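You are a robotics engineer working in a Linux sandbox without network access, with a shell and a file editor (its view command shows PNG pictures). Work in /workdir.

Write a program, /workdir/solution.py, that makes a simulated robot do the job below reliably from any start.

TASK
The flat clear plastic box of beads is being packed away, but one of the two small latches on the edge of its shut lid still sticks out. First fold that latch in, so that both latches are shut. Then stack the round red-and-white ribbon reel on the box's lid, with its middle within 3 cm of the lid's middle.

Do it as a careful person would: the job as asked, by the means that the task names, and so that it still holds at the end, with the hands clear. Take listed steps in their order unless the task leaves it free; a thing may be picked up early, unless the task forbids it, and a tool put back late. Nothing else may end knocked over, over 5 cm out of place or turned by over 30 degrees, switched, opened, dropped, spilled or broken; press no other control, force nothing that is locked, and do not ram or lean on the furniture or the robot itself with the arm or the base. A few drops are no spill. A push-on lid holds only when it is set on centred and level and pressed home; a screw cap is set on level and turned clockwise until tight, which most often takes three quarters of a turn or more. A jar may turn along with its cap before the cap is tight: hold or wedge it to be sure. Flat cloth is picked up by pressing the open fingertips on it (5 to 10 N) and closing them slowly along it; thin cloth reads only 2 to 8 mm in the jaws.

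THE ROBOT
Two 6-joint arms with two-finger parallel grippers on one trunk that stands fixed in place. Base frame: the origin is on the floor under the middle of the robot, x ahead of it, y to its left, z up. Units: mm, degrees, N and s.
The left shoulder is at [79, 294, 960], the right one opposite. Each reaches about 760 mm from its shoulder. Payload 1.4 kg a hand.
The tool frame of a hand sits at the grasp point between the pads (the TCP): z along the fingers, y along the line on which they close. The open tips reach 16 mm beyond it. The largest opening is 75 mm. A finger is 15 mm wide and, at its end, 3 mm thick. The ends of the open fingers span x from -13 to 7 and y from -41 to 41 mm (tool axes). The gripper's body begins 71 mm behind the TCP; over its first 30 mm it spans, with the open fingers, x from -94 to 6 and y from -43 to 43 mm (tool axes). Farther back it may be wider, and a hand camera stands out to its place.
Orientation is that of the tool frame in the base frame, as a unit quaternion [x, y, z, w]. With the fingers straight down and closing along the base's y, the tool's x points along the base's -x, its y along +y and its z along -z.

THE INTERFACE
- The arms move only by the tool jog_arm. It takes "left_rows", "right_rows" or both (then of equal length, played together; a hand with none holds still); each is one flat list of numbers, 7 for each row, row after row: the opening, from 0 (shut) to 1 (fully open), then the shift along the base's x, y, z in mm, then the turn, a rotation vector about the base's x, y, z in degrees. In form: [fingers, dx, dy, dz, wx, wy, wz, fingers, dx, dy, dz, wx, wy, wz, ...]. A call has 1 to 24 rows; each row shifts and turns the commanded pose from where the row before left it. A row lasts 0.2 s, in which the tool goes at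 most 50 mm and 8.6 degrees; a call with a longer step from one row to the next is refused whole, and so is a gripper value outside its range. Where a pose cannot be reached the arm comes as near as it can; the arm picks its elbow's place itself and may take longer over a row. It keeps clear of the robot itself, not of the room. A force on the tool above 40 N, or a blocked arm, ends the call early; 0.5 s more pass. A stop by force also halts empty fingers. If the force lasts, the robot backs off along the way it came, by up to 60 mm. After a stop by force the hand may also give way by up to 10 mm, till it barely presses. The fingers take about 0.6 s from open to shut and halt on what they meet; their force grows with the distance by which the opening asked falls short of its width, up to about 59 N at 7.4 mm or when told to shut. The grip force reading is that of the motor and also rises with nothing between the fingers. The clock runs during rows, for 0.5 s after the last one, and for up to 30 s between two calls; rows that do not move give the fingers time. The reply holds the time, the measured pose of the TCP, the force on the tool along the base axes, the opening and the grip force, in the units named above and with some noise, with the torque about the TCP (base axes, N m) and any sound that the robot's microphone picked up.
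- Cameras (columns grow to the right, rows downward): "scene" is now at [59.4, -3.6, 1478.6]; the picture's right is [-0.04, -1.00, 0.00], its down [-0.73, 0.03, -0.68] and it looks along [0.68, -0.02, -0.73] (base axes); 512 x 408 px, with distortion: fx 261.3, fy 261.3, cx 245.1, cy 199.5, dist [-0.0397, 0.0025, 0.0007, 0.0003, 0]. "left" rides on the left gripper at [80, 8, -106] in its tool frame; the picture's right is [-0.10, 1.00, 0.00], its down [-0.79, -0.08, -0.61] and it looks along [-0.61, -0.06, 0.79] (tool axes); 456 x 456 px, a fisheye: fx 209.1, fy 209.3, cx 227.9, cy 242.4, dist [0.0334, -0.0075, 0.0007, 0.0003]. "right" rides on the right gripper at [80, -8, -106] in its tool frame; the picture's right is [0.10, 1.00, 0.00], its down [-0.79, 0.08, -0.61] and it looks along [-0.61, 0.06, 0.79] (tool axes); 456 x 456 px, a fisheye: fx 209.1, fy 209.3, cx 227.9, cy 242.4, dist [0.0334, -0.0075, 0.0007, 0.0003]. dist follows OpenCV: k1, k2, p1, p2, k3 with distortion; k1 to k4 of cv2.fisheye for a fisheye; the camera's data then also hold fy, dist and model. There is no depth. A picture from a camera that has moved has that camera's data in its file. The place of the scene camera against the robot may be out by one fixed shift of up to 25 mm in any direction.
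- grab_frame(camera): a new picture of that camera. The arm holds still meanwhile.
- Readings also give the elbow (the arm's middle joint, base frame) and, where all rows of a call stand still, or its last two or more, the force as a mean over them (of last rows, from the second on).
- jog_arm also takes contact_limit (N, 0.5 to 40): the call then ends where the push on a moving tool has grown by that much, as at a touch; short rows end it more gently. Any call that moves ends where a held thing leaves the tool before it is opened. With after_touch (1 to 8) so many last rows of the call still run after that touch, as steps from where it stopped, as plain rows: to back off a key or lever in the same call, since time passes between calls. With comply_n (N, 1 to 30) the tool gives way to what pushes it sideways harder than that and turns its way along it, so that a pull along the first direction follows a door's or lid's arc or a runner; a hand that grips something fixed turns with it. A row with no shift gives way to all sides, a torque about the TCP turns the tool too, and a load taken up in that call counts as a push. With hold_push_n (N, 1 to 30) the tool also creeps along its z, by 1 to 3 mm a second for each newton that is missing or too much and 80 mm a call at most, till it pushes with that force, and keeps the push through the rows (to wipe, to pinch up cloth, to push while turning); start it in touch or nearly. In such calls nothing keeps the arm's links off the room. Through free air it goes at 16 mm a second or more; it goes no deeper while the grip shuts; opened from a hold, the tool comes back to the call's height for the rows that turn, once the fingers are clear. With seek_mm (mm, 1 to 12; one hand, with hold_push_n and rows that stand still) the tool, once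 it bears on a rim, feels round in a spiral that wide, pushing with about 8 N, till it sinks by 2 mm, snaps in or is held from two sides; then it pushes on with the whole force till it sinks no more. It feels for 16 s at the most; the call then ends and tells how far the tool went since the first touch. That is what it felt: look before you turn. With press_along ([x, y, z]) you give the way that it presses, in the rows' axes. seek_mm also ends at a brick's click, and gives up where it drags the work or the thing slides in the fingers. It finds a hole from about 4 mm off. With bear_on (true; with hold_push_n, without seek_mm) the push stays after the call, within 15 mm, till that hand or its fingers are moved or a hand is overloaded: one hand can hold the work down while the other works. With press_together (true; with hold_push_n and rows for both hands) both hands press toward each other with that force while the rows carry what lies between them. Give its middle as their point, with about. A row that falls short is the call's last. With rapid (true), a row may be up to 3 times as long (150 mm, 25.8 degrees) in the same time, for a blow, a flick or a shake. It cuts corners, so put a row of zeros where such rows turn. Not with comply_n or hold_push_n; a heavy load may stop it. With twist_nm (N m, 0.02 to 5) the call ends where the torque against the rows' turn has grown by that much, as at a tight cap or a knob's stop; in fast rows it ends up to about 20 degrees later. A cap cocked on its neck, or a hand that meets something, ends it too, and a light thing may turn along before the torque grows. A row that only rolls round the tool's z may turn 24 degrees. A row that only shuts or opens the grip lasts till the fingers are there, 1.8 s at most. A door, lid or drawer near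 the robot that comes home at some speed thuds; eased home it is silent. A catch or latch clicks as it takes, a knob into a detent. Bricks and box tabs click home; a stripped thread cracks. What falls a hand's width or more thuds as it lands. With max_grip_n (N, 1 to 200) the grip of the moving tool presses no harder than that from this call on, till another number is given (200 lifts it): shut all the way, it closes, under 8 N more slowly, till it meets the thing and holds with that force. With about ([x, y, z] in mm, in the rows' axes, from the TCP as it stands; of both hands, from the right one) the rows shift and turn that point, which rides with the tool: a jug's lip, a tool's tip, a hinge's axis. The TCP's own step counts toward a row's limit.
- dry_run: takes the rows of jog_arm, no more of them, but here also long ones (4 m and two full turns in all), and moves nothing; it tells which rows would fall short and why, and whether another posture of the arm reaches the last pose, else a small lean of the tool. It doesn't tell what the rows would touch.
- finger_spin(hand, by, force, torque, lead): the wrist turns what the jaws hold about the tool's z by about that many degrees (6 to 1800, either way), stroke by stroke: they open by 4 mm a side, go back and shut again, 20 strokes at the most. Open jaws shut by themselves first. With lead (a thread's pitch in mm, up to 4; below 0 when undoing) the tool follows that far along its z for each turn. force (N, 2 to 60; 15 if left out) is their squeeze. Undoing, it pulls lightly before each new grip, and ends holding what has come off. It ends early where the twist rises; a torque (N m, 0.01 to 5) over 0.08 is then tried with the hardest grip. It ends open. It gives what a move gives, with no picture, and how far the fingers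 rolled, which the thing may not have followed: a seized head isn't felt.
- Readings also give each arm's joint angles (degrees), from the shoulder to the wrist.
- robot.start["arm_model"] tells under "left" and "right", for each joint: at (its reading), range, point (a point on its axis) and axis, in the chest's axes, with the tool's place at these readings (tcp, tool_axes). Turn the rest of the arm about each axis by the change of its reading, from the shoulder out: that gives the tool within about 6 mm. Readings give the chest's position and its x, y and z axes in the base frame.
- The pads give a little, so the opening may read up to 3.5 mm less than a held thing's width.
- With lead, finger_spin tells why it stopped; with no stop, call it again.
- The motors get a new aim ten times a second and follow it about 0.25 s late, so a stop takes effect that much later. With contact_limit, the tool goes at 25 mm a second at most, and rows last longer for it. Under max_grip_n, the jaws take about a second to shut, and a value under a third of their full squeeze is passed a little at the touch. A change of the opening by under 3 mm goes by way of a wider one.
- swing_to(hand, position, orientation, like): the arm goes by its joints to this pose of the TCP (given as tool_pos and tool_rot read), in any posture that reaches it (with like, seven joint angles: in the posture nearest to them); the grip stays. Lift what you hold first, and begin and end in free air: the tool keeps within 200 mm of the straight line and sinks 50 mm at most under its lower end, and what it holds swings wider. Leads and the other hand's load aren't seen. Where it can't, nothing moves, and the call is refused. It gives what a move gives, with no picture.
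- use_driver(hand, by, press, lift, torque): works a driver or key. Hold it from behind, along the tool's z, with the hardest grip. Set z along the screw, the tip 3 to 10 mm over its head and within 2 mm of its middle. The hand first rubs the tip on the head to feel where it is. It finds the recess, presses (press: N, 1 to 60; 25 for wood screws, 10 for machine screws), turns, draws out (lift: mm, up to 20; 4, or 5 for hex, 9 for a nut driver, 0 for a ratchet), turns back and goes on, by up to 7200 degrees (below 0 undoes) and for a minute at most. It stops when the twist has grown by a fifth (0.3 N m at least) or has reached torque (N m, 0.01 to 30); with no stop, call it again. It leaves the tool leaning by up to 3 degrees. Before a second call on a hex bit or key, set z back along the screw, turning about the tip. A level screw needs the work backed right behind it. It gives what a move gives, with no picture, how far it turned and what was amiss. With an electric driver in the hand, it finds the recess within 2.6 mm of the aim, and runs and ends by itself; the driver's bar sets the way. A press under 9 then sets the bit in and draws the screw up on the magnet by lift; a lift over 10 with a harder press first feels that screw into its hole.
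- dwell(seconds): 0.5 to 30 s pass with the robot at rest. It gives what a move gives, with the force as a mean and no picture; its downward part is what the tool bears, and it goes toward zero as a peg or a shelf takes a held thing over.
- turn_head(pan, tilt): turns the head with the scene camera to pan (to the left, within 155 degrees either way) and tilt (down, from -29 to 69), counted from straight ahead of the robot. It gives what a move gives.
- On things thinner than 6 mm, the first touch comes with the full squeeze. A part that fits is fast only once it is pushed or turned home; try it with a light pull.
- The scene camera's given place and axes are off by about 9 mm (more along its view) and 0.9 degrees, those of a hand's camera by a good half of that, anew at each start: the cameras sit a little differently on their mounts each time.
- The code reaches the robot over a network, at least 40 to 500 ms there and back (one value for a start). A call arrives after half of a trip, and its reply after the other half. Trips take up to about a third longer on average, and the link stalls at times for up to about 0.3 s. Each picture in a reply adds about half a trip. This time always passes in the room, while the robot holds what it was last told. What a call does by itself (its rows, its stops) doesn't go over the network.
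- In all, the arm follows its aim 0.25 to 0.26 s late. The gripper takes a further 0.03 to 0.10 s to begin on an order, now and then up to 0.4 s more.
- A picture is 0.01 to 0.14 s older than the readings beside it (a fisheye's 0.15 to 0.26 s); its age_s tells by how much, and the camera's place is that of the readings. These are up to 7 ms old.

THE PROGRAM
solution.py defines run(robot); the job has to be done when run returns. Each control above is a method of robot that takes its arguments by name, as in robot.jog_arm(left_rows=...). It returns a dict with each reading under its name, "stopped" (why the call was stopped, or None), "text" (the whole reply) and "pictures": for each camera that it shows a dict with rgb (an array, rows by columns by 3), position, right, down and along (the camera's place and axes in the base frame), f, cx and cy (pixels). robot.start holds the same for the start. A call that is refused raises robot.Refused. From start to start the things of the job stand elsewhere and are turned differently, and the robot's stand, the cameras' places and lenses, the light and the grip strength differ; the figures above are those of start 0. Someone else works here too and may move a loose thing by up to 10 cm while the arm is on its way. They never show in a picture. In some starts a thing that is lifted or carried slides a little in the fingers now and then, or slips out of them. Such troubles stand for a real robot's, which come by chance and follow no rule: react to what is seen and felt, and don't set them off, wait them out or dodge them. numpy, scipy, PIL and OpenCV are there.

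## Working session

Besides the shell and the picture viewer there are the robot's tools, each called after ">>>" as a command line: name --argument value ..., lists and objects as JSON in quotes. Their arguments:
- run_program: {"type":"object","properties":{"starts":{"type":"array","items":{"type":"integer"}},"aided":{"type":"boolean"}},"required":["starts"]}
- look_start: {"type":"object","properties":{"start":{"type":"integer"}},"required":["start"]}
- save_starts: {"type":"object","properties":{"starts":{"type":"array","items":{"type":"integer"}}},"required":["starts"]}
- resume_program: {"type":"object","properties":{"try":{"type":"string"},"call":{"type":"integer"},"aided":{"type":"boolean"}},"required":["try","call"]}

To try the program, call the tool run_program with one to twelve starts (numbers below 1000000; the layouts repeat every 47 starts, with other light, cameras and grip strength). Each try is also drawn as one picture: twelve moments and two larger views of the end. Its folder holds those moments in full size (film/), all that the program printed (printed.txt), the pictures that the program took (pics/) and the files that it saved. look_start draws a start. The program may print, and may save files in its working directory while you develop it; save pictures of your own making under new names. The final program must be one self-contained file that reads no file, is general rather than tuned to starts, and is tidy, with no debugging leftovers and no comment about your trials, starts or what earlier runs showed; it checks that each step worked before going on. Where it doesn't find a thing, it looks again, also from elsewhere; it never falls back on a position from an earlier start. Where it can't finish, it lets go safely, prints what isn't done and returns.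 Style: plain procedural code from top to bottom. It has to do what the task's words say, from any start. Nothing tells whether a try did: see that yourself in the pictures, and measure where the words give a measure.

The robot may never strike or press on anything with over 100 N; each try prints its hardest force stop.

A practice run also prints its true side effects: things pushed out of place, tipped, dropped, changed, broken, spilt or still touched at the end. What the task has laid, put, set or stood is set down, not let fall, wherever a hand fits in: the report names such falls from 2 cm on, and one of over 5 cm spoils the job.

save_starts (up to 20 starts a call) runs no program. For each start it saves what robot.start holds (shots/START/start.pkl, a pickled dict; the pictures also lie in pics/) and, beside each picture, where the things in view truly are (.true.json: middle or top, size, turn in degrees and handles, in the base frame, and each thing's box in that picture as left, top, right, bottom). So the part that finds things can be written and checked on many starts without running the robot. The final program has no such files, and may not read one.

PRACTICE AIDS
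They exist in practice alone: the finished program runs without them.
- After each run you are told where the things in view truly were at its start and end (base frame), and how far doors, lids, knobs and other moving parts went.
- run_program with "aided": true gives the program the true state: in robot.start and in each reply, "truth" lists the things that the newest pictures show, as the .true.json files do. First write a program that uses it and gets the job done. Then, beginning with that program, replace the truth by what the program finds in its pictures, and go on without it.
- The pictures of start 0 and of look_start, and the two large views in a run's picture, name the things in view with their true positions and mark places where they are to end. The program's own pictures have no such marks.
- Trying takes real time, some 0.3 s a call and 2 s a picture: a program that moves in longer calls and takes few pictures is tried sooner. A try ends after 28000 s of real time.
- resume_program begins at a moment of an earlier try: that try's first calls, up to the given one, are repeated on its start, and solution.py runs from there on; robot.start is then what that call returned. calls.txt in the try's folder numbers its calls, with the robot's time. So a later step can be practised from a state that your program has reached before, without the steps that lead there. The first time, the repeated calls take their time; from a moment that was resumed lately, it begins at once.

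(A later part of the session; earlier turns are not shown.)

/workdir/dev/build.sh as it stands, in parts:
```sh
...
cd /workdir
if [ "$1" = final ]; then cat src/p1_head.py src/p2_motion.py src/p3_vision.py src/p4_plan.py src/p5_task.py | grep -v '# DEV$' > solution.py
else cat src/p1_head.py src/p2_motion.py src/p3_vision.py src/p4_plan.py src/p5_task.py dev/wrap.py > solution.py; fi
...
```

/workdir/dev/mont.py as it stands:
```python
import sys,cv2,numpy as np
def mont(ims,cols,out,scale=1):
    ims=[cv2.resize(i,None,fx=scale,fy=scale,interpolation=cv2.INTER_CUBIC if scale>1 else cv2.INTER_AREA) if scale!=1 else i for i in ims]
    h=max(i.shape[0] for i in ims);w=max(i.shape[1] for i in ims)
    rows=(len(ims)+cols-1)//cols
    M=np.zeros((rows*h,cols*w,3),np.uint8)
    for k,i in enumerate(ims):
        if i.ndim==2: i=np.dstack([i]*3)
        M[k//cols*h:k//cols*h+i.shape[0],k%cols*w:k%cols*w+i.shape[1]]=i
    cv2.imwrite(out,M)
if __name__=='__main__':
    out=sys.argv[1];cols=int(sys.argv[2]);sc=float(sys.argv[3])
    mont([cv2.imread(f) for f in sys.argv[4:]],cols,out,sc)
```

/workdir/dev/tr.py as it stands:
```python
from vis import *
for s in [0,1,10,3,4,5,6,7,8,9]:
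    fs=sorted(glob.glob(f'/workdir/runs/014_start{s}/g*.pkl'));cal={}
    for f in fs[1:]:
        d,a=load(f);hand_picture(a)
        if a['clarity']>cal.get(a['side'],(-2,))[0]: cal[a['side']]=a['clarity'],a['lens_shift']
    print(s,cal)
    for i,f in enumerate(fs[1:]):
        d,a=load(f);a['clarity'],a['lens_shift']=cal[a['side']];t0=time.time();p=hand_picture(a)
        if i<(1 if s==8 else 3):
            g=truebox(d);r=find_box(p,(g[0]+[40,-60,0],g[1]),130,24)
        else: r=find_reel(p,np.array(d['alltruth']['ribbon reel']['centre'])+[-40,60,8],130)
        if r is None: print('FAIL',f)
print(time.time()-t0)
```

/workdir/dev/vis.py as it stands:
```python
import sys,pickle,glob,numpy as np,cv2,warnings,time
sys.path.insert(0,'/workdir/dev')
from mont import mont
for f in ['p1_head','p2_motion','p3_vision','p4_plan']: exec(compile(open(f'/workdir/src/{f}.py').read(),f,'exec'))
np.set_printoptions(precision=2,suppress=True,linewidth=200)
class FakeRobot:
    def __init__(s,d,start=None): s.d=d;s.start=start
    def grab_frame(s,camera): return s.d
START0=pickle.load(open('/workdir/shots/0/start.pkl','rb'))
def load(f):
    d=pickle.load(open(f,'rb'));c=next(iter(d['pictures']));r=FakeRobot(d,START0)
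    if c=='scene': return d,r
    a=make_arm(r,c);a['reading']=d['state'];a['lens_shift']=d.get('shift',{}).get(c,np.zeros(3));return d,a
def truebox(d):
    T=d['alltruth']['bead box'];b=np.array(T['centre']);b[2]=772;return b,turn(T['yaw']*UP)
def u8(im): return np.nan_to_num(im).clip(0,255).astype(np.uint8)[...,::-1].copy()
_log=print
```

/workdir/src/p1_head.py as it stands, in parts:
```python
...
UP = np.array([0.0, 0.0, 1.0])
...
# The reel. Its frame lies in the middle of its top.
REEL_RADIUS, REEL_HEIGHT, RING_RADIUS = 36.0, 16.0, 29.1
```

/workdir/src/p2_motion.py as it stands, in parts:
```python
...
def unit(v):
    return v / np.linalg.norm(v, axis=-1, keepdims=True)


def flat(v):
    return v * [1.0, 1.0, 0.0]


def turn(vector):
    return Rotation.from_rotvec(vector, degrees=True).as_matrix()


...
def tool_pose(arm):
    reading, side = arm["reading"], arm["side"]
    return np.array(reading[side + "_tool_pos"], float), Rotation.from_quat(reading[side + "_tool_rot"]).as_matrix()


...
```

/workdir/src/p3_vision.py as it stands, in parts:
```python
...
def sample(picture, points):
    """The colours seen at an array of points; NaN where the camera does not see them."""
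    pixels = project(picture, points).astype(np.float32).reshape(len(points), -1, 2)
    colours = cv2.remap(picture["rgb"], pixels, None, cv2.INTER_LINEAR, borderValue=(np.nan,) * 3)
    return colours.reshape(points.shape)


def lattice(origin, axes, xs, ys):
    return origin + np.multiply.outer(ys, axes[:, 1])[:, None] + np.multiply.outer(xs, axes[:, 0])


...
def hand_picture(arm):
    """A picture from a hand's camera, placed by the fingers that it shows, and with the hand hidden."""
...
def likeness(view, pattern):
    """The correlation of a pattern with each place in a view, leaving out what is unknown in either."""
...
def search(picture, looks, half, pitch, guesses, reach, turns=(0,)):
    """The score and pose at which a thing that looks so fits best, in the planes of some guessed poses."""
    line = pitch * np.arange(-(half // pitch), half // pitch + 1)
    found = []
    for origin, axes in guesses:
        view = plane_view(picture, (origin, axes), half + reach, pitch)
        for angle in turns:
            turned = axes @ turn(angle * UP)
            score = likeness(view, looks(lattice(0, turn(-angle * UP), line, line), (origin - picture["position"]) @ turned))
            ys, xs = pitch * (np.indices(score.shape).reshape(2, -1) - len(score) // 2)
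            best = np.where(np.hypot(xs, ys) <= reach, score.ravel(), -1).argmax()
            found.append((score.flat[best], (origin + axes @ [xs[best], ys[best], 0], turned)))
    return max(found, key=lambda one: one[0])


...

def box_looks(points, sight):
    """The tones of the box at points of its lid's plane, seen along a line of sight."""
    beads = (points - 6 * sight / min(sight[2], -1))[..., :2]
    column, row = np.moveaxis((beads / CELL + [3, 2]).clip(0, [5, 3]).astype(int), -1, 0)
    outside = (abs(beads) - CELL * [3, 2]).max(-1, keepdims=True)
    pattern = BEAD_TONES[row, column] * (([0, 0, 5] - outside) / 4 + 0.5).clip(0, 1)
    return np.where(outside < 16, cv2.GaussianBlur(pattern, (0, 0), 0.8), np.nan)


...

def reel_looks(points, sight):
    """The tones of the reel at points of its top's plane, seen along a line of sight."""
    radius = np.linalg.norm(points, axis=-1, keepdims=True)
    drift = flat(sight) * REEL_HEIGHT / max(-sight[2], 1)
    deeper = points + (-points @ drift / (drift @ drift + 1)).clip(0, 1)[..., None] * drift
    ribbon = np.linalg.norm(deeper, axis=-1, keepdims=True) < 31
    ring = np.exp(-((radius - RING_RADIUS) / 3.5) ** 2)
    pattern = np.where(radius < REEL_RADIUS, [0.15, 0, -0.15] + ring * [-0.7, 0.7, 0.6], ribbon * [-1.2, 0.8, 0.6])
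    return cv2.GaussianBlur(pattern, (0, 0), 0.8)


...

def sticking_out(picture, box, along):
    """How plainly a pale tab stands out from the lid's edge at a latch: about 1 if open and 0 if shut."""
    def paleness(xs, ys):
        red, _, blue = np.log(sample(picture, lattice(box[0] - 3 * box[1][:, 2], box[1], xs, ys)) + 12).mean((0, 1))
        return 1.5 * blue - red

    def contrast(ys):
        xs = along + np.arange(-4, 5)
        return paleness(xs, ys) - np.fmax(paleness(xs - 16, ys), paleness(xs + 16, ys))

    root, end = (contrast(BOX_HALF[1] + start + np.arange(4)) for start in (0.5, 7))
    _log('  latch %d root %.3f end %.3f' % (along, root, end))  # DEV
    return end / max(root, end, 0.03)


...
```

```bash
cd /workdir; cut -c1-210 runs/015_start0/dev.log | sed 's/shut_latch>//;s/stack_reel>//;s/carry_reel>//' | grep -v GRAB; echo; grep -v '^[0-9]' runs/015_start7/dev.log; cat runs/015_start*/printed.txt
```

```text
1 2.4 l park>travel [298.5, 410.7, 961.5] F [4.1, 1.3, 1.1] o 75.1 0.1 | None [540.0, 129.0, 760.0] 146.0 [664.0, -164.0, 758.0] 0
LENS [-6.  -2.9  2.9] 0.46476996
3 5.5 r park>travel [298.1, -412.6, 959.2] F [3.5, -0.6, 1.1] o 75.1 0.0 | 70.0 [540.0, 129.0, 760.0] 146.0 [664.0, -164.0, 758.0] 0
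LENS [-0.9 -4.2  3.3] 0.5237163
SURVEY reel 0.68 box 0.67 [ 652. -174.  766.] [533.9 122.3 773. ] 144
7 10.8 l inspect_latches>travel [531.0, 188.8, 894.0] F [-2.9, 0.5, 0.8] o 75.1 0.1 | 70.0 [540.0, 129.0, 760.0] 146.0 [664.0, -164.0, 758.0] 0
  box score 0.76 share 1.00 [533.2 134.4 764.7] [ 5.4  1.7 -1.8]
  latch -50 root 0.339 end 0.450
  latch 50 root 0.380 end 0.040
LATCHES [1.  0.1] None
APPROACH (-50.5+64.5j) 1j 13.872716589200218 left -5.9066162453673146
9 16.9 l fold_latch>approach_wall>travel [525.1, 48.5, 852.2] F [5.7, -3.1, 1.3] o 0.0 45.5 | 70.0 [540.0, 129.0, 760.0] 146.0 [664.0, -164.0, 758.0] 0
10 18.0 l fold_latch>approach_wall>travel [523.0, 36.7, 841.7] F [4.3, -2.6, 1.4] o 0.0 45.8 | 70.0 [540.0, 129.0, 760.0] 146.0 [664.0, -164.0, 758.0] 0
  box score 0.70 share 1.00 [553.4 129.8 788.6] [ 5.1 -1.  -1.6]
  replanned 20.623698730934695 -6.199084889389667
12 19.7 l fold_latch>approach_wall [537.6, 31.1, 815.3] F [-6.0, 5.4, 1.4] o 0.0 45.5 | 70.0 [540.0, 129.0, 760.0] 146.0 [664.0, -164.0, 758.0] 0
  box score 0.69 share 1.00 [551.9 127.  789.2] [ 0.3 -0.1  0.4]
14 20.9 l fold_latch>approach_wall [537.8, 29.2, 804.5] F [-6.1, 6.0, 0.8] o 0.0 45.0 | 70.0 [540.0, 129.0, 760.0] 146.0 [664.0, -164.0, 758.0] 0
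  box score 0.69 share 1.00 [552.1 125.6 789.9] [-0.  -0.3 -0.1]
16 22.2 l fold_latch>move_exactly [539.8, 31.5, 797.6] F [-3.2, 1.1, -0.3] o 0.0 45.5 | 70.0 [540.0, 129.0, 760.0] 146.0 [664.0, -164.0, 758.0] 0
17 23.0 l fold_latch>move_exactly [540.3, 31.6, 799.4] F [-9.1, 7.1, 0.7] o 0.0 45.3 | 70.0 [540.0, 129.0, 760.0] 146.0 [664.0, -164.0, 758.0] 0
  at [0.4 7.6 4. ]
18 24.3 l fold_latch [541.4, 33.1, 791.9] F [0.5, -1.1, -0.1] o 0.0 44.5 | 44.5 [540.0, 129.0, 760.0] 146.0 [664.0, -164.0, 758.0] 0
  at [ 0.2  6.4 -3.6] for [ 0  7 -5]
19 25.3 l fold_latch [542.1, 34.4, 786.5] F [1.0, -1.4, 1.2] o 0.0 45.1 heard:click | 0.1 [540.0, 129.0, 760.0] 146.0 [664.0, -164.0, 758.0] 0
  at [ 0.2  5.4 -9.2] for [  0   5 -11]
20 27.1 l fold_latch [536.7, 25.9, 823.8] F [-1.4, 3.2, -2.6] o 0.0 45.1 | 0.1 [540.0, 129.0, 760.0] 146.0 [664.0, -164.0, 758.0] 0
21 28.0 l survey>park>travel [536.3, 25.9, 849.8] F [-2.3, 2.7, -3.1] o 0.0 45.6 | 0.1 [540.0, 129.0, 760.0] 146.0 [664.0, -164.0, 758.0] 0
22 33.7 l survey>park>travel [389.9, 378.3, 934.9] F [-2.8, -1.7, -1.1] o 0.0 45.6 | 0.1 [540.0, 129.0, 760.0] 146.0 [664.0, -164.0, 758.0] 0
23 36.1 l survey>park>travel [301.0, 410.0, 963.0] F [3.1, 0.5, 0.7] o 0.0 44.9 | 0.1 [540.0, 129.0, 760.0] 146.0 [664.0, -164.0, 758.0] 0
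SURVEY reel 0.69 box 0.67 [ 652. -162.  766.] [532. 132. 773.] 144
25 40.5 l inspect_latches>travel [537.6, 195.5, 898.3] F [1.7, 0.8, 0.9] o 74.7 0.0 | 0.1 [540.0, 129.0, 760.0] 146.0 [664.0, -164.0, 758.0] 0
  box score 0.73 share 1.00 [531.1 133.8 766.4] [ 5.1  1.7 -2.6]
  latch -50 root 0.321 end 0.084
  latch 50 root 0.326 end 0.045
LATCHES [0.3 0.1] True
DISPLACED (-1.1672548384700576-2.41601206662304j) 0.0
STACK False [-120.  294.    0.]
  carry 6.8999999999999995 right [45. 45.] [ 0.  0. -0.]
27 45.6 r look_at_lid>travel [533.6, 113.8, 865.7] F [6.2, 5.8, 1.1] o 75.1 0.0 right hand out of reach, approached as f:row 20 (row 20: the arm would meet the other arm; short by 19.0 mm 
  box score 0.66 share 1.00 [539.1 135.8 779.2] [ 2.4  1.9 -0.6]
29 49.0 r pick_reel>travel [626.8, -170.0, 831.2] F [1.5, 0.6, 2.3] o 75.1 0.2 | 0.1 [540.0, 129.0, 760.0] 146.0 [661.0, -162.0, 758.0] 0
  pad from reel [-22.1  -2.1  62.4]
  reel score 0.72 share 0.99 [ 663.3 -161.8  765.3] [ 1.1 -2.4]
31 51.4 r pick_reel>move_exactly [633.9, -167.6, 779.8] F [-8.6, -0.8, 1.4] o 75.1 0.1 | 0.1 [540.0, 129.0, 760.0] 146.0 [588.0, -115.0, 758.0] 0
32 52.3 r pick_reel>move_exactly [636.4, -168.1, 783.6] F [0.5, 1.5, -1.8] o 75.1 0.1 | 0.1 [540.0, 129.0, 760.0] 146.0 [588.0, -115.0, 758.0] 0
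33 53.1 r pick_reel>move_exactly [636.5, -169.1, 783.7] F [2.2, 0.3, -2.1] o 75.1 0.1 | 0.1 [540.0, 129.0, 760.0] 146.0 [588.0, -115.0, 758.0] 0
34 53.9 r pick_reel>move_exactly [636.0, -166.7, 784.5] F [2.1, 0.2, -2.3] o 75.1 0.1 | 0.1 [540.0, 129.0, 760.0] 146.0 [588.0, -115.0, 758.0] 0
  pad from reel [-23.5   2.3  16.3]
  reel score 0.49 share 0.26 [ 588.3 -143.5  778.6] [-0.3  3.8]
36 56.1 r let_go>set_grip [636.1, -166.5, 784.8] F [1.3, 1.5, -1.8] o 75.1 0.1 | 0.1 [540.0, 129.0, 760.0] 146.0 [588.0, -115.0, 758.0] 0
37 58.3 r let_go [621.3, -169.9, 829.7] F [-0.1, -0.4, -1.8] o 75.1 0.0 | 0.1 [540.0, 129.0, 760.0] 146.0 [588.0, -115.0, 758.0] 0
38 62.0 l survey>park>travel [301.7, 411.5, 963.2] F [3.2, 1.2, 1.8] o 74.7 0.0 | 0.1 [540.0, 129.0, 760.0] 146.0 [588.0, -115.0, 758.0] 0
39 62.8 r survey>park>travel [621.5, -169.7, 851.3] F [-5.7, -2.0, -2.8] o 75.1 0.1 | 0.1 [540.0, 129.0, 760.0] 146.0 [588.0, -115.0, 758.0] 0
40 66.4 r survey>park>travel [302.7, -412.0, 966.4] F [3.1, -0.9, 0.8] o 75.1 0.1 | 0.1 [540.0, 129.0, 760.0] 146.0 [588.0, -115.0, 758.0] 0
SURVEY reel 0.69 box 0.68 [ 577. -114.  766.] [533.9 134.3 773. ] 144
STACK False [-43.1 248.3   0. ]
  carry 6.953495062161482 right [45. 45.] [ 0.  0. -0.]
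42 72.1 r look_at_lid>travel [530.6, 130.6, 864.6] F [-3.8, -3.4, 0.2] o 75.1 0.0 | 0.1 [540.0, 129.0, 760.0] 146.0 [588.0, -115.0, 758.0] 0
  box score 0.68 share 1.00 [537.5 135.2 778.7] [ 2.3  2.1 -0.6]
44 75.2 r pick_reel>travel [554.7, -124.6, 839.9] F [0.4, 0.2, 3.0] o 75.1 0.1 | 0.1 [540.0, 129.0, 760.0] 146.0 [588.0, -115.0, 758.0] 0
  pad from reel [-20.3  -2.4  71.1]
  reel score 0.70 share 0.99 [ 587.9 -114.2  764.6] [ 1.5 -2.4]
46 78.0 r pick_reel>move_exactly [561.4, -124.0, 789.9] F [0.0, 0.1, 2.0] o 75.1 0.0 | 0.1 [540.0, 129.0, 760.0] 146.0 [588.0, -115.0, 758.0] 0
47 78.8 r pick_reel>move_exactly [561.4, -124.0, 789.7] F [-1.2, 0.1, 2.3] o 75.1 0.1 | 0.1 [540.0, 129.0, 760.0] 146.0 [588.0, -115.0, 758.0] 0
  pad from reel [-24.1   0.9  22.3]
  reel score 0.76 share 0.96 [ 589.8 -115.5  765.6] [ 1.6 -2.6]
49 81.2 r pick_reel>move_exactly [562.3, -126.4, 766.4] F [-4.1, -0.3, 3.6] o 75.1 0.1 | 0.1 [540.0, 129.0, 760.0] 146.0 [588.0, -115.0, 758.0] 0
50 82.0 r pick_reel>move_exactly [563.6, -123.6, 766.4] F [-8.5, -2.3, 3.0] o 75.1 0.1 | 0.1 [540.0, 129.0, 760.0] 146.0 [588.0, -115.0, 758.0] 0
  pad from reel [-23.3   1.3  -2.1]
  reel score 0.75 share 0.76 [ 590.4 -113.6  766.3] [ 1.  -2.6]
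52 84.2 r pick_reel>move_exactly [587.9, -115.5, 769.3] F [-9.3, -2.8, 2.3] o 75.1 0.0 | 0.1 [540.0, 129.0, 760.0] 146.0 [590.0, -116.0, 758.0] 0
  pad from reel [ 1.2 -0.7  0.1]
  reel score 0.75 share 1.03 [ 593.8 -112.8  765.5] [ 1.  -2.6]
  pad from reel [-2.3 -0.4  0.9]
54 86.1 r pick_reel>move_exactly [590.7, -114.4, 767.2] F [-5.8, -1.9, 2.0] o 75.1 0.1 | 0.1 [540.0, 129.0, 760.0] 146.0 [590.0, -116.0, 758.0] 0
55 87.5 r pick_reel>set_grip [590.8, -114.2, 767.4] F [-4.0, -2.1, 1.5] o 70.9 20.5 | 0.1 [540.0, 129.0, 760.0] 146.0 [591.0, -117.0, 758.0] 0
56 88.9 r carry_reel [593.7, -114.2, 803.9] F [0.3, -0.1, -2.8] o 70.9 20.9 | 0.1 [540.0, 129.0, 760.0] 146.0 [593.0, -117.0, 793.0] 1
57 92.2 r carry_reel [534.9, 132.9, 815.8] F [-1.7, -2.4, -0.6] o 70.9 20.3 | 0.1 [540.0, 129.0, 760.0] 146.0 [536.0, 130.0, 802.0] 3
  reel score 0.80 share 0.70 [562.8 154.  808.3] [-2.3  0.9]
  box score 0.48 share 0.45 [529.8 126.  779.4] [-0.6 -4.2  2.1]
  held [-19.7  -3.6  29.7] box moved None
59 95.0 r carry_reel [511.3, 114.3, 819.5] F [5.7, 4.8, 0.8] o 70.9 20.4 | 0.1 [540.0, 129.0, 760.0] 146.0 [513.0, 110.0, 806.0] 3
  reel score 0.78 share 0.78 [518.8 120.8 817.1] [-0.1 -0.3]
  box score 0.53 share 0.68 [535.5 127.4 779.5] [ 0.8  1.5 -1.2]
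  held [-5.5 -0.3  8.6] box moved [-2.  -7.8  0.8]
61 97.3 r carry_reel [528.3, 121.9, 820.1] F [-7.3, -6.3, 1.3] o 70.9 20.7 | 0.1 [540.0, 129.0, 760.0] 146.0 [528.0, 121.0, 807.0] 3
  reel score 0.77 share 0.85 [534.7 127.2 818. ] [-0.7 -0.8]
  box score 0.56 share 1.04 [540.3 132.  778.1] [-0.8 -1.4  1. ]
  held [-4.4 -0.4  7.3] box moved [ 4.8  4.5 -1.4]
63 100.7 r carry_reel [538.7, 130.7, 798.5] F [2.4, 2.0, 0.8] o 70.9 20.3 | 0.1 [540.0, 129.0, 760.0] 146.0 [539.0, 129.0, 785.0] 3
  set down [4.8 4.  2.4]
64 101.9 r let_go>set_grip [538.8, 130.1, 797.1] F [0.9, 1.2, 0.7] o 74.9 0.0 | 0.1 [540.0, 129.0, 760.0] 146.0 [539.0, 129.0, 781.0] 0
65 104.1 r let_go [530.5, 119.2, 841.1] F [0.1, -0.1, -2.7] o 74.9 0.1 | 0.0 [540.0, 129.0, 760.0] 146.0 [539.0, 129.0, 781.0] 0
66 108.9 r survey>park>travel [304.6, -412.4, 962.9] F [3.6, -1.2, 1.1] o 74.9 0.0 | 0.0 [540.0, 129.0, 760.0] 146.0 [539.0, 129.0, 781.0] 0
SURVEY reel 0.60 box 0.61 [547. 135. 766.] [532. 132. 773.] 144
STACK True [ 1.2  1.  -0. ]

LENS [-5.3  4.9 -1.6] 0.68343353
LENS [ 1.8 -0.9  2.8] 0.6930906
SURVEY reel 0.69 box 0.75 [ 493. -198.  766.] [553.8 151.8 773. ] 158
  box score 0.81 share 1.00 [557.  147.5 774.4] [ 0.6  0.8 -0.2]
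  latch -50 root 0.336 end 0.458
  latch 50 root 0.356 end 0.007
LATCHES [1. 0.] None
APPROACH (-50.5+64.5j) 1j 23.080813175184115 left -4.096668669274892
  box score 0.78 share 1.00 [562.2 151.2 772.3] [ 0.3  1.  -0.2]
  replanned 23.08178917345815 -4.83884551369384
  box score 0.76 share 1.00 [563.3 153.3 772.4] [-0.4 -0.   0.3]
  box score 0.74 share 1.00 [563.8 153.4 772.5] [ 0.4 -0.   0. ]
  at [-0.9  8.7  8.1]
  at [-3.   6.8 -3.6] for [ 0  7 -5]
  at [ -2.9   5.6 -10.7] for [  0   5 -11]
SURVEY reel 0.71 box 0.76 [ 496. -204.  766.] [556. 150. 773.] 158
  box score 0.82 share 1.00 [556.7 148.1 774.2] [ 0.5  1.1 -0.2]
  latch -50 root 0.322 end 0.084
  latch 50 root 0.315 end -0.007
LATCHES [ 0.3 -0. ] True
DISPLACED (-0.9911612643940089+2.5425483673981546j) 0.0
STACK False [ 60. 354.   0.]
  carry 11.7 right [45. 53.] [ 0.  0. -0.]
  box score 0.65 share 1.00 [557.2 158.5 781. ] [3.9 1.2 0.4]
  pad from reel [-24.8   0.5  64.9]
  reel score 0.70 share 0.98 [ 498.5 -199.7  766.2] [-0.4 -3.1]
  pad from reel [-25.    0.7  18.3]
  reel score 0.75 share 0.94 [ 498.2 -201.7  767. ] [-0.5 -3.2]
  pad from reel [-23.8   1.3  -1.8]
  reel score 0.75 share 0.79 [ 498.5 -202.8  766.8] [-0.7 -3.3]
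  pad from reel [ 0.   0.6 -2.2]
  reel score 0.73 share 1.10 [ 502.5 -201.9  766. ] [-1.2 -3.5]
  pad from reel [-4.1  0.7 -1.5]
  reel score 0.73 share 1.04 [567.1 132.1 814.2] [-7.1 -6. ]
  box score 0.57 share 0.59 [553.3 146.4 781.2] [-0.5 -0.6 -0. ]
  held [-4.5  0.5  6.3] box moved None
  reel score 0.73 share 1.03 [568.4 133.7 814. ] [-7.1 -6.2]
  box score 0.56 share 0.63 [553.6 147.2 781.4] [ 0.  -0.9  0.1]
  held [-5.7  0.6  8. ] box moved None
  reel score 0.78 share 1.04 [567.5 133.  814. ] [-7.  -6.2]
  box score 0.57 share 1.02 [557.6 156.8 781.9] [-0.  -0.1  0. ]
  held [-5.1  0.5  6.9] box moved [ 0.4 -1.8  0.9]
  set down [  9.6 -23.6  16.2]
SURVEY reel 0.65 box 0.71 [577. 126. 766.] [558.8 149.  773. ] 158
STACK True [-1.1 27.2 -0. ]
  carry 89.35112949565547 left [22.5 22.5] [ 0. -0. -0.]
SLIDE [-1.1 27.2 -0. ] [-0.  0.  0.] 10.473634127355801 left
  reel score 0.66 share 1.02 [561.9 122.2 788.4] [1.6 1.2]
  reel score 0.71 share 1.02 [562.6 122.7 788.7] [1.4 0.9]
  pressed [ 2.5  0.1 -0.7]
SURVEY reel 0.63 box 0.73 [580. 150. 766.] [557.  146.8 773. ] 158
STACK True [-5.8  1.9 -0. ]
```

View /workdir/runs/015_start0/film.png

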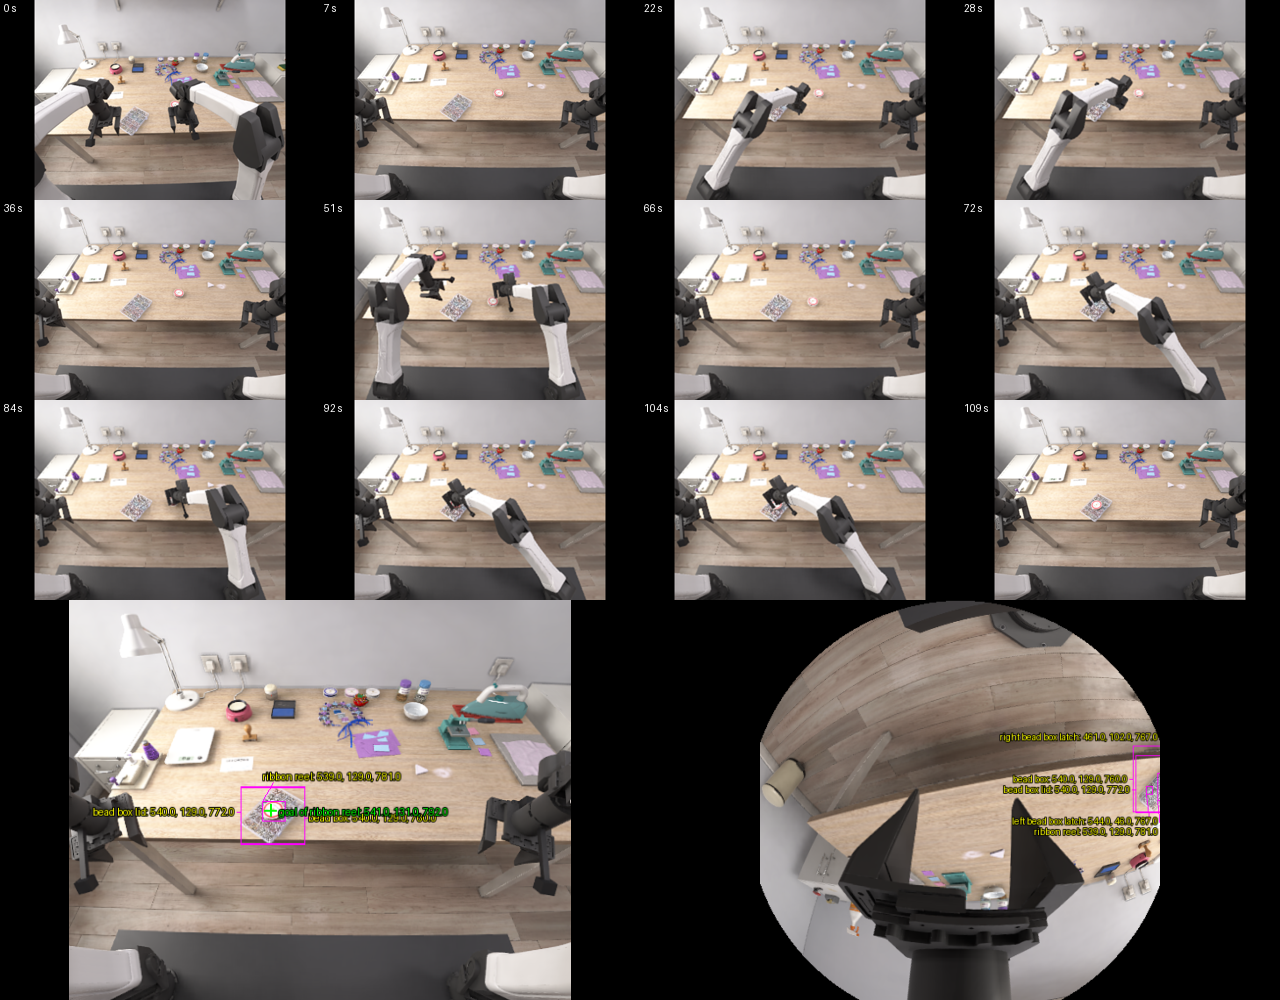

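```bash
cd /workdir; python3 dev/cam.py /tmp/a.png 3 2.2 80,170,380,350 runs/015_start0/g0{51,53,58,60,62}*.pkl $(ls runs/015_start7/g*right.pkl | tail -1)
```

```text
(no output)
```

View /tmp/a.png

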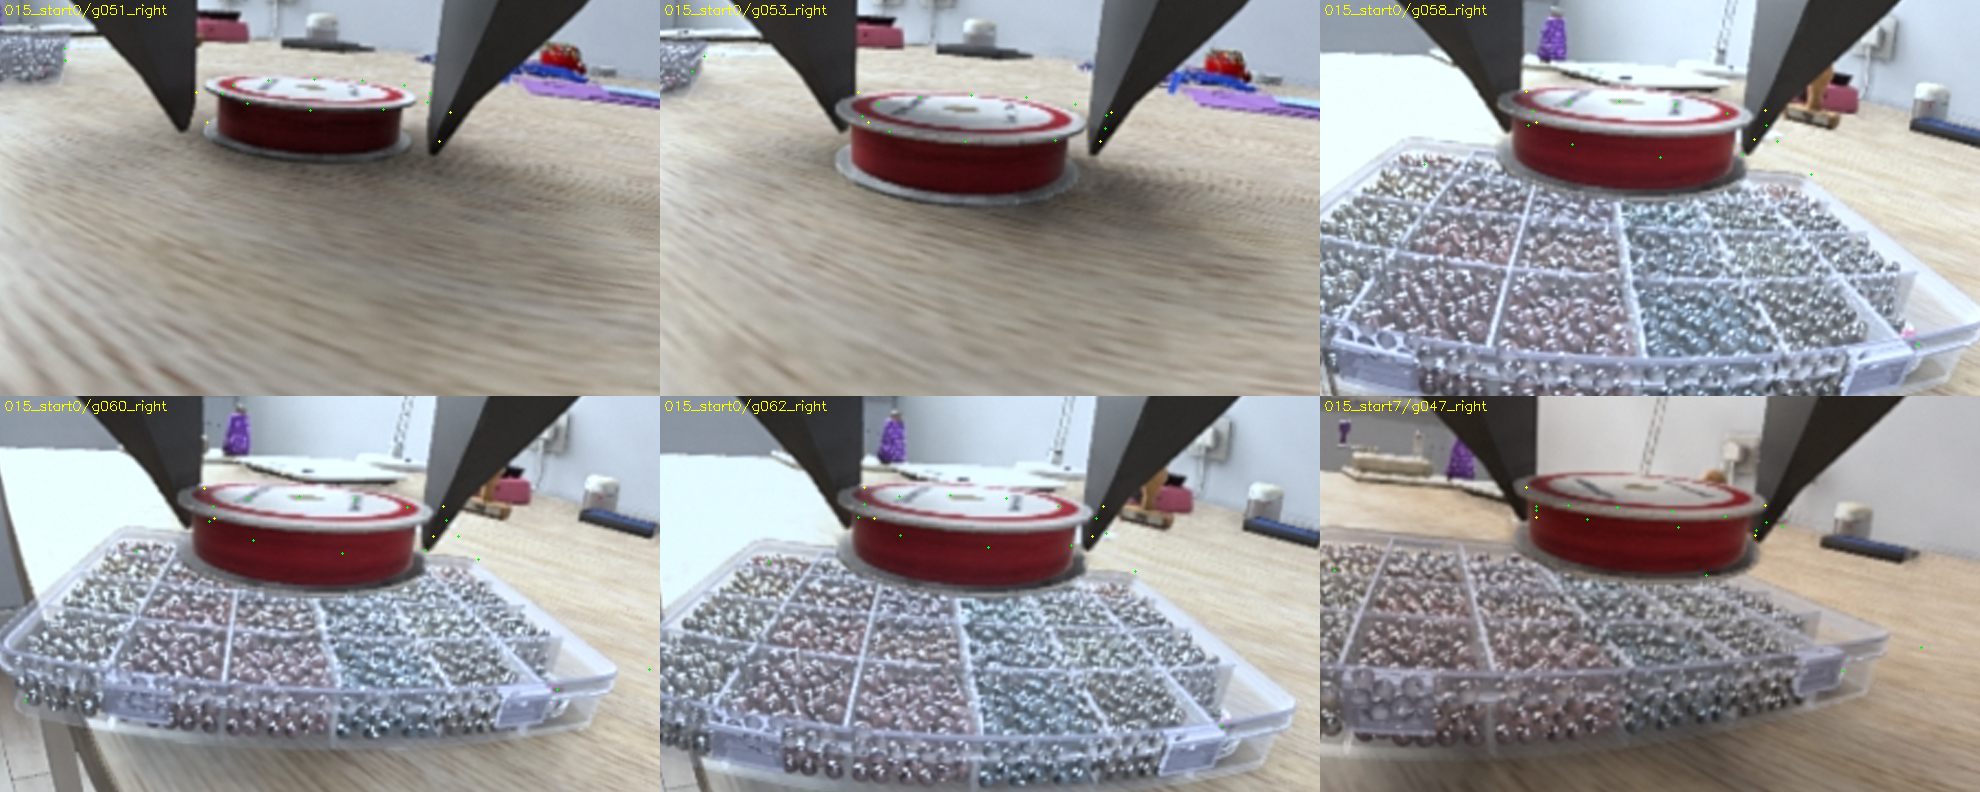

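```bash
cd /workdir; cp src/p3_vision.py /tmp/p3_old.py; python3 - <<'E'
s=open('src/p3_vision.py').read()
i=s.index('def reel_looks');j=s.index('def sticking_out')
s=s[:i]+'''def reel_parts(eye, points):
    """How much of the reel's top, its red ring and its ribbon an eye sees toward a lattice of points in its frame."""
    def within(radius, places):
        gap = radius - np.linalg.norm(places, axis=-1)
        return (gap / (np.hypot(*np.gradient(gap)).clip(0.1, 8)) + 0.5).clip(0, 1)

    ways = points - eye
    drift = flat(ways) / (-ways[..., 2:]).clip(0.1)
    hits = flat(eye) + eye[2] * drift
    depth = (-(hits * drift).sum(-1) / (drift ** 2).sum(-1).clip(1e-6)).clip(1, REEL_HEIGHT - 1)
    top = within(REEL_RADIUS, hits)
    ring = within(RING_RADII[1], hits) - within(RING_RADII[0], hits)
    ribbon = within(RIBBON_RADIUS, hits + depth[..., None] * drift) * (1 - top) * (1 - within(REEL_RADIUS, hits + drift))
    return np.dstack([top, ring, ribbon])


def reel_looks(eye, points):
    return cv2.GaussianBlur(reel_parts(eye, points) @ REEL_TONES, (0, 0), 1)


def find_reel(picture, place, reach, level=UP):
    """The reel's pose in a hand's picture, within some mm of a place and roughly level, or None."""
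    def facing(place, normal):
        side = unit(np.cross(level, place - eye))
        return place, np.column_stack([side, np.cross(normal, side), normal])

    def misfit(change, blur):
        position, axes = pose[0] + change[:3], pose[1] @ turn([*change[3:], 0])
        parts = np.dstack([reel_parts((eye - position) @ axes, (points - position) @ axes), seen, redness])
        parts = cv2.GaussianBlur(np.where(seen[..., None], parts, 0), (0, 0), blur)[seen]
        rest = parts[:, :4] @ np.linalg.lstsq(parts[:, :4], parts[:, 4], rcond=None)[0] - parts[:, 4]
        return np.r_[rest / (parts[:, 4].std() + 1) / len(rest) ** 0.5, 0.003 * change[3:]]

    eye = picture["position"]
    screen = facing(place, unit(eye - place))
    to_reel = screen[1].T @ facing(place, level)[1]
    screens = [(eye + size * (place - eye), screen[1]) for size in np.geomspace(0.8, 1.25, 5)]
    score, (place, _) = search(picture, lambda *view: reel_looks(*(part @ to_reel for part in view)), 44, 2, screens, reach)
    pose, line = facing(place, level), np.arange(-45, 46)
    points = lattice(*facing(place, unit(eye - place)), line, line)
    redness = sample(picture, points) @ [1, -1.2, 0.2]
    near = reel_parts((eye - place) @ pose[1], (points - place) @ pose[1]).any(-1)
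    seen = np.isfinite(redness) & ndimage.binary_dilation(near, iterations=6)
    if score < 0.3 or seen.sum() < 500:
        _log('  reel not found', score)  # DEV
        return None
    change = np.zeros(5)
    for blur in 3, 1.3:
        fit = least_squares(misfit, change, args=(blur,), max_nfev=15, ftol=1e-4)
        change = fit.x
    pose = place + change[:3], pose[1] @ turn([*change[3:], 0])
    _log('  reel score %.2f rest %.2f' % (score, 2 * fit.cost), pose[0], pose[1][:2, 2] * 57, change[:3])  # DEV
    return pose if 2 * fit.cost < 0.25 else None


'''+s[j:]
s=s.replace("score = likeness(view, looks(lattice(0, turn(-angle * UP), line, line), (origin - picture[\"position\"]) @ turned))",
"score = likeness(view, looks((picture[\"position\"] - origin) @ turned, lattice(0, turn(-angle * UP), line, line)))")
s=s.replace('''def box_looks(points, sight):
    """The tones of the box at points of its lid's plane, seen along a line of sight."""
    beads = (points - 6 * sight / min(sight[2], -1))[..., :2]''','''def box_looks(eye, points):
    """The tones that an eye sees at a lattice of points on the lid's plane, in the box's frame."""
    beads = (points + 6 * (points - eye) / max(eye[2], 1))[..., :2]''')
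open('src/p3_vision.py','w').write(s)
s=open('src/p1_head.py').read()
s=s.replace("REEL_RADIUS, REEL_HEIGHT, RING_RADIUS = 36.0, 16.0, 29.1","""REEL_RADIUS, REEL_HEIGHT = 36.0, 16.0
RING_RADII, RIBBON_RADIUS = (26.6, 31.6), 31.0
# Tones of its white top, of the red ring on that, and of its ribbon.
REEL_TONES = np.array([[0.15, 0, -0.15], [-0.8, 0.8, 0.7], [-1.2, 0.8, 0.6]])""")
open('src/p1_head.py','w').write(s)
E
cat > dev/tr2.py <<'E'
from vis import *
import vis
if len(sys.argv)>1: vis.RIBBON_RADIUS=float(sys.argv[1])
for f in sorted(glob.glob('/workdir/runs/015_start*/g*t.pkl')):
    d,a=load(f);a['clarity']=1
    if 'carry_reel' in d['who'] and 'lid' not in d['who']:
        t0=time.time();p=hand_picture(a);t,R=tool_pose(a);g=np.array(d['alltruth']['ribbon reel']['centre'])+[6,-9,12]
        r=find_reel(p,g,30)
        if r and 'pick' not in d['who']: print('     held',(r[0]-t)@R)
print(time.time()-t0)
E
python3 dev/tr.py | grep -E "reel|FAIL"; python3 dev/tr2.py; for r in 30 31.5 32 33; do python3 dev/tr2.py $r | tail -3; done
```

```text
  reel score 0.61 rest 0.03 [ 662.59 -160.72  764.44] [ 1.22 -2.31] [  8.6   5.  -10.2]
  reel score 0.68 rest 0.04 [ 664.39 -161.42  766.72] [ 0.75 -2.36] [-10.02   2.16   6.1 ]
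  reel score 0.66 rest 0.06 [728.26   0.28 769.5 ] [-1.7  -1.09] [-0.28  0.24 -4.03]
  reel score 0.60 rest 0.04 [599.88 -33.67 773.52] [-1.05 -2.8 ] [-14.48  -2.34  13.99]
  reel score 0.69 rest 0.05 [600.94 -35.41 773.96] [-1.56 -3.16] [-19.63  -2.26  13.32]
  reel score 0.56 rest 0.02 [ 570.61 -242.7   766.91] [0.24 2.05] [  7.65   1.98 -11.13]
  reel score 0.56 rest 0.02 [ 571.31 -244.18  768.82] [-0.06  2.04] [-11.71   3.99   8.81]
  reel score 0.74 rest 0.04 [633.89  -1.69 779.09] [-2.99 -1.78] [ 2.45  3.86 -2.09]
  reel score 0.81 rest 0.05 [631.78  -2.15 779.1 ] [-3.05 -1.88] [ 0.25  3.28 -0.53]
  reel score 0.72 rest 0.04 [667.75 -13.73 763.74] [0.31 1.72] [ 2.3   5.25 -3.51]
  reel score 0.80 rest 0.08 [668.85 -15.1  763.24] [0.43 1.63] [ 0.41  3.63 -1.45]
  reel score 0.56 rest 0.01 [ 401.14 -132.41  770.43] [-2.9  -0.57] [-1.03  3.57  1.6 ]
  reel score 0.54 rest 0.02 [ 398.98 -132.47  770.24] [-2.96 -0.74] [-4.94  2.89  5.82]
  reel score 0.58 rest 0.02 [ 497.27 -199.15  765.45] [-0.25 -2.44] [  6.03   2.42 -10.41]
  reel score 0.50 rest 0.02 [ 497.74 -200.28  766.28] [-0.57 -2.44] [-10.34   2.78  11.38]
  reel score 0.72 rest 0.04 [677.04 -65.97 776.71] [-3.09 -0.28] [-12.26   0.11   7.25]
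  reel score 0.85 rest 0.08 [687.55  38.28 774.12] [-3.13 -1.34] [ 5.15  9.65 -2.66]
  reel score 0.54 rest 0.04 [590.23 -89.35 769.28] [-0.54 -2.77] [ 3.98  3.38 -4.75]
  reel score 0.69 rest 0.12 [ 638.4  -132.76  766.85] [-1.11 -2.68] [-18.28   2.31  10.85]
  reel score 0.83 rest 0.03 [ 663.07 -161.83  765.44] [ 1.13 -2.46] [-3.25 -0.22  1.27]
  reel score 0.86 rest 0.03 [ 591.31 -110.8   770.89] [ 0.69 -3.03] [-3.56 -5.48  2.95]
  reel score 0.84 rest 0.03 [ 587.64 -114.31  764.74] [ 1.33 -2.58] [ 0.42 -0.61  0.04]
  reel score 0.84 rest 0.07 [ 589.17 -115.57  765.83] [ 1.47 -2.7 ] [-16.9   -6.96   8.2 ]
  reel score 0.87 rest 0.08 [ 589.96 -113.69  765.84] [ 2.67 -1.83] [-15.95  -7.28   5.84]
  reel score 0.87 rest 0.07 [ 590.75 -113.13  766.39] [ 0.73 -3.3 ] [-13.69  -6.41   6.56]
  reel score 0.91 rest 0.03 [536.37 133.72 814.74] [-0.49 -0.19] [ 3.63  2.22 -1.23]
     held [-0.43 -0.4   1.9 ]
  reel score 0.91 rest 0.04 [513.52 115.08 818.53] [-0.5  -0.24] [ 3.7   2.5  -1.44]
     held [-0.88 -0.93  2.19]
  reel score 0.91 rest 0.05 [530.17 122.33 818.73] [-0.18  0.01] [-6.02 -8.4   4.12]
     held [-0.23 -0.95  2.14]
  reel score 0.83 rest 0.04 [ 498.1  -199.72  766.46] [-0.51 -3.17] [ 0.56 -0.87  1.87]
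  reel score 0.79 rest 0.10 [ 497.16 -201.83  767.21] [-0.39 -3.21] [-2.31 -1.36  3.09]
  reel score 0.82 rest 0.17 [ 498.53 -202.93  766.15] [ 1.86 -2.03] [-1.95 -0.63  2.13]
  reel score 0.84 rest 0.12 [ 498.95 -201.67  766.98] [-1.76 -3.93] [-1.07 -1.31  2.95]
  reel score 0.91 rest 0.07 [569.24 133.65 809.79] [-2.61 -0.91] [-2.15 -4.99  2.92]
     held [-2.71  0.26 11.1 ]
  reel score 0.91 rest 0.09 [569.76 134.19 809.17] [-1.95 -0.37] [-1.65 -4.44  2.29]
     held [-2.77  0.07 12.03]
  reel score 0.91 rest 0.09 [569.72 134.2  809.2 ] [-2.03 -0.36] [-1.69 -4.44  2.32]
     held [-2.81 -0.02 11.88]
0.5516066551208496
  reel score 0.90 rest 0.07 [566.99 131.84 809.42] [-1.83 -0.35] [-4.41 -6.79  4.53]
     held [-0.75 -0.08  8.9 ]
0.7198486328125
  reel score 0.91 rest 0.08 [571.2  135.6  809.05] [-2.16 -0.47] [-0.21 -3.04  2.16]
     held [-3.93  0.11 13.57]
0.587946891784668
  reel score 0.91 rest 0.08 [572.63 136.94 808.91] [-2.21 -0.58] [ 1.23 -1.69  2.02]
     held [-5.03  0.22 15.21]
0.6883134841918945
  reel score 0.91 rest 0.07 [575.37 139.59 808.67] [-2.36 -0.76] [3.96 0.96 1.79]
     held [-7.18  0.5  18.35]
0.7308101654052734
```

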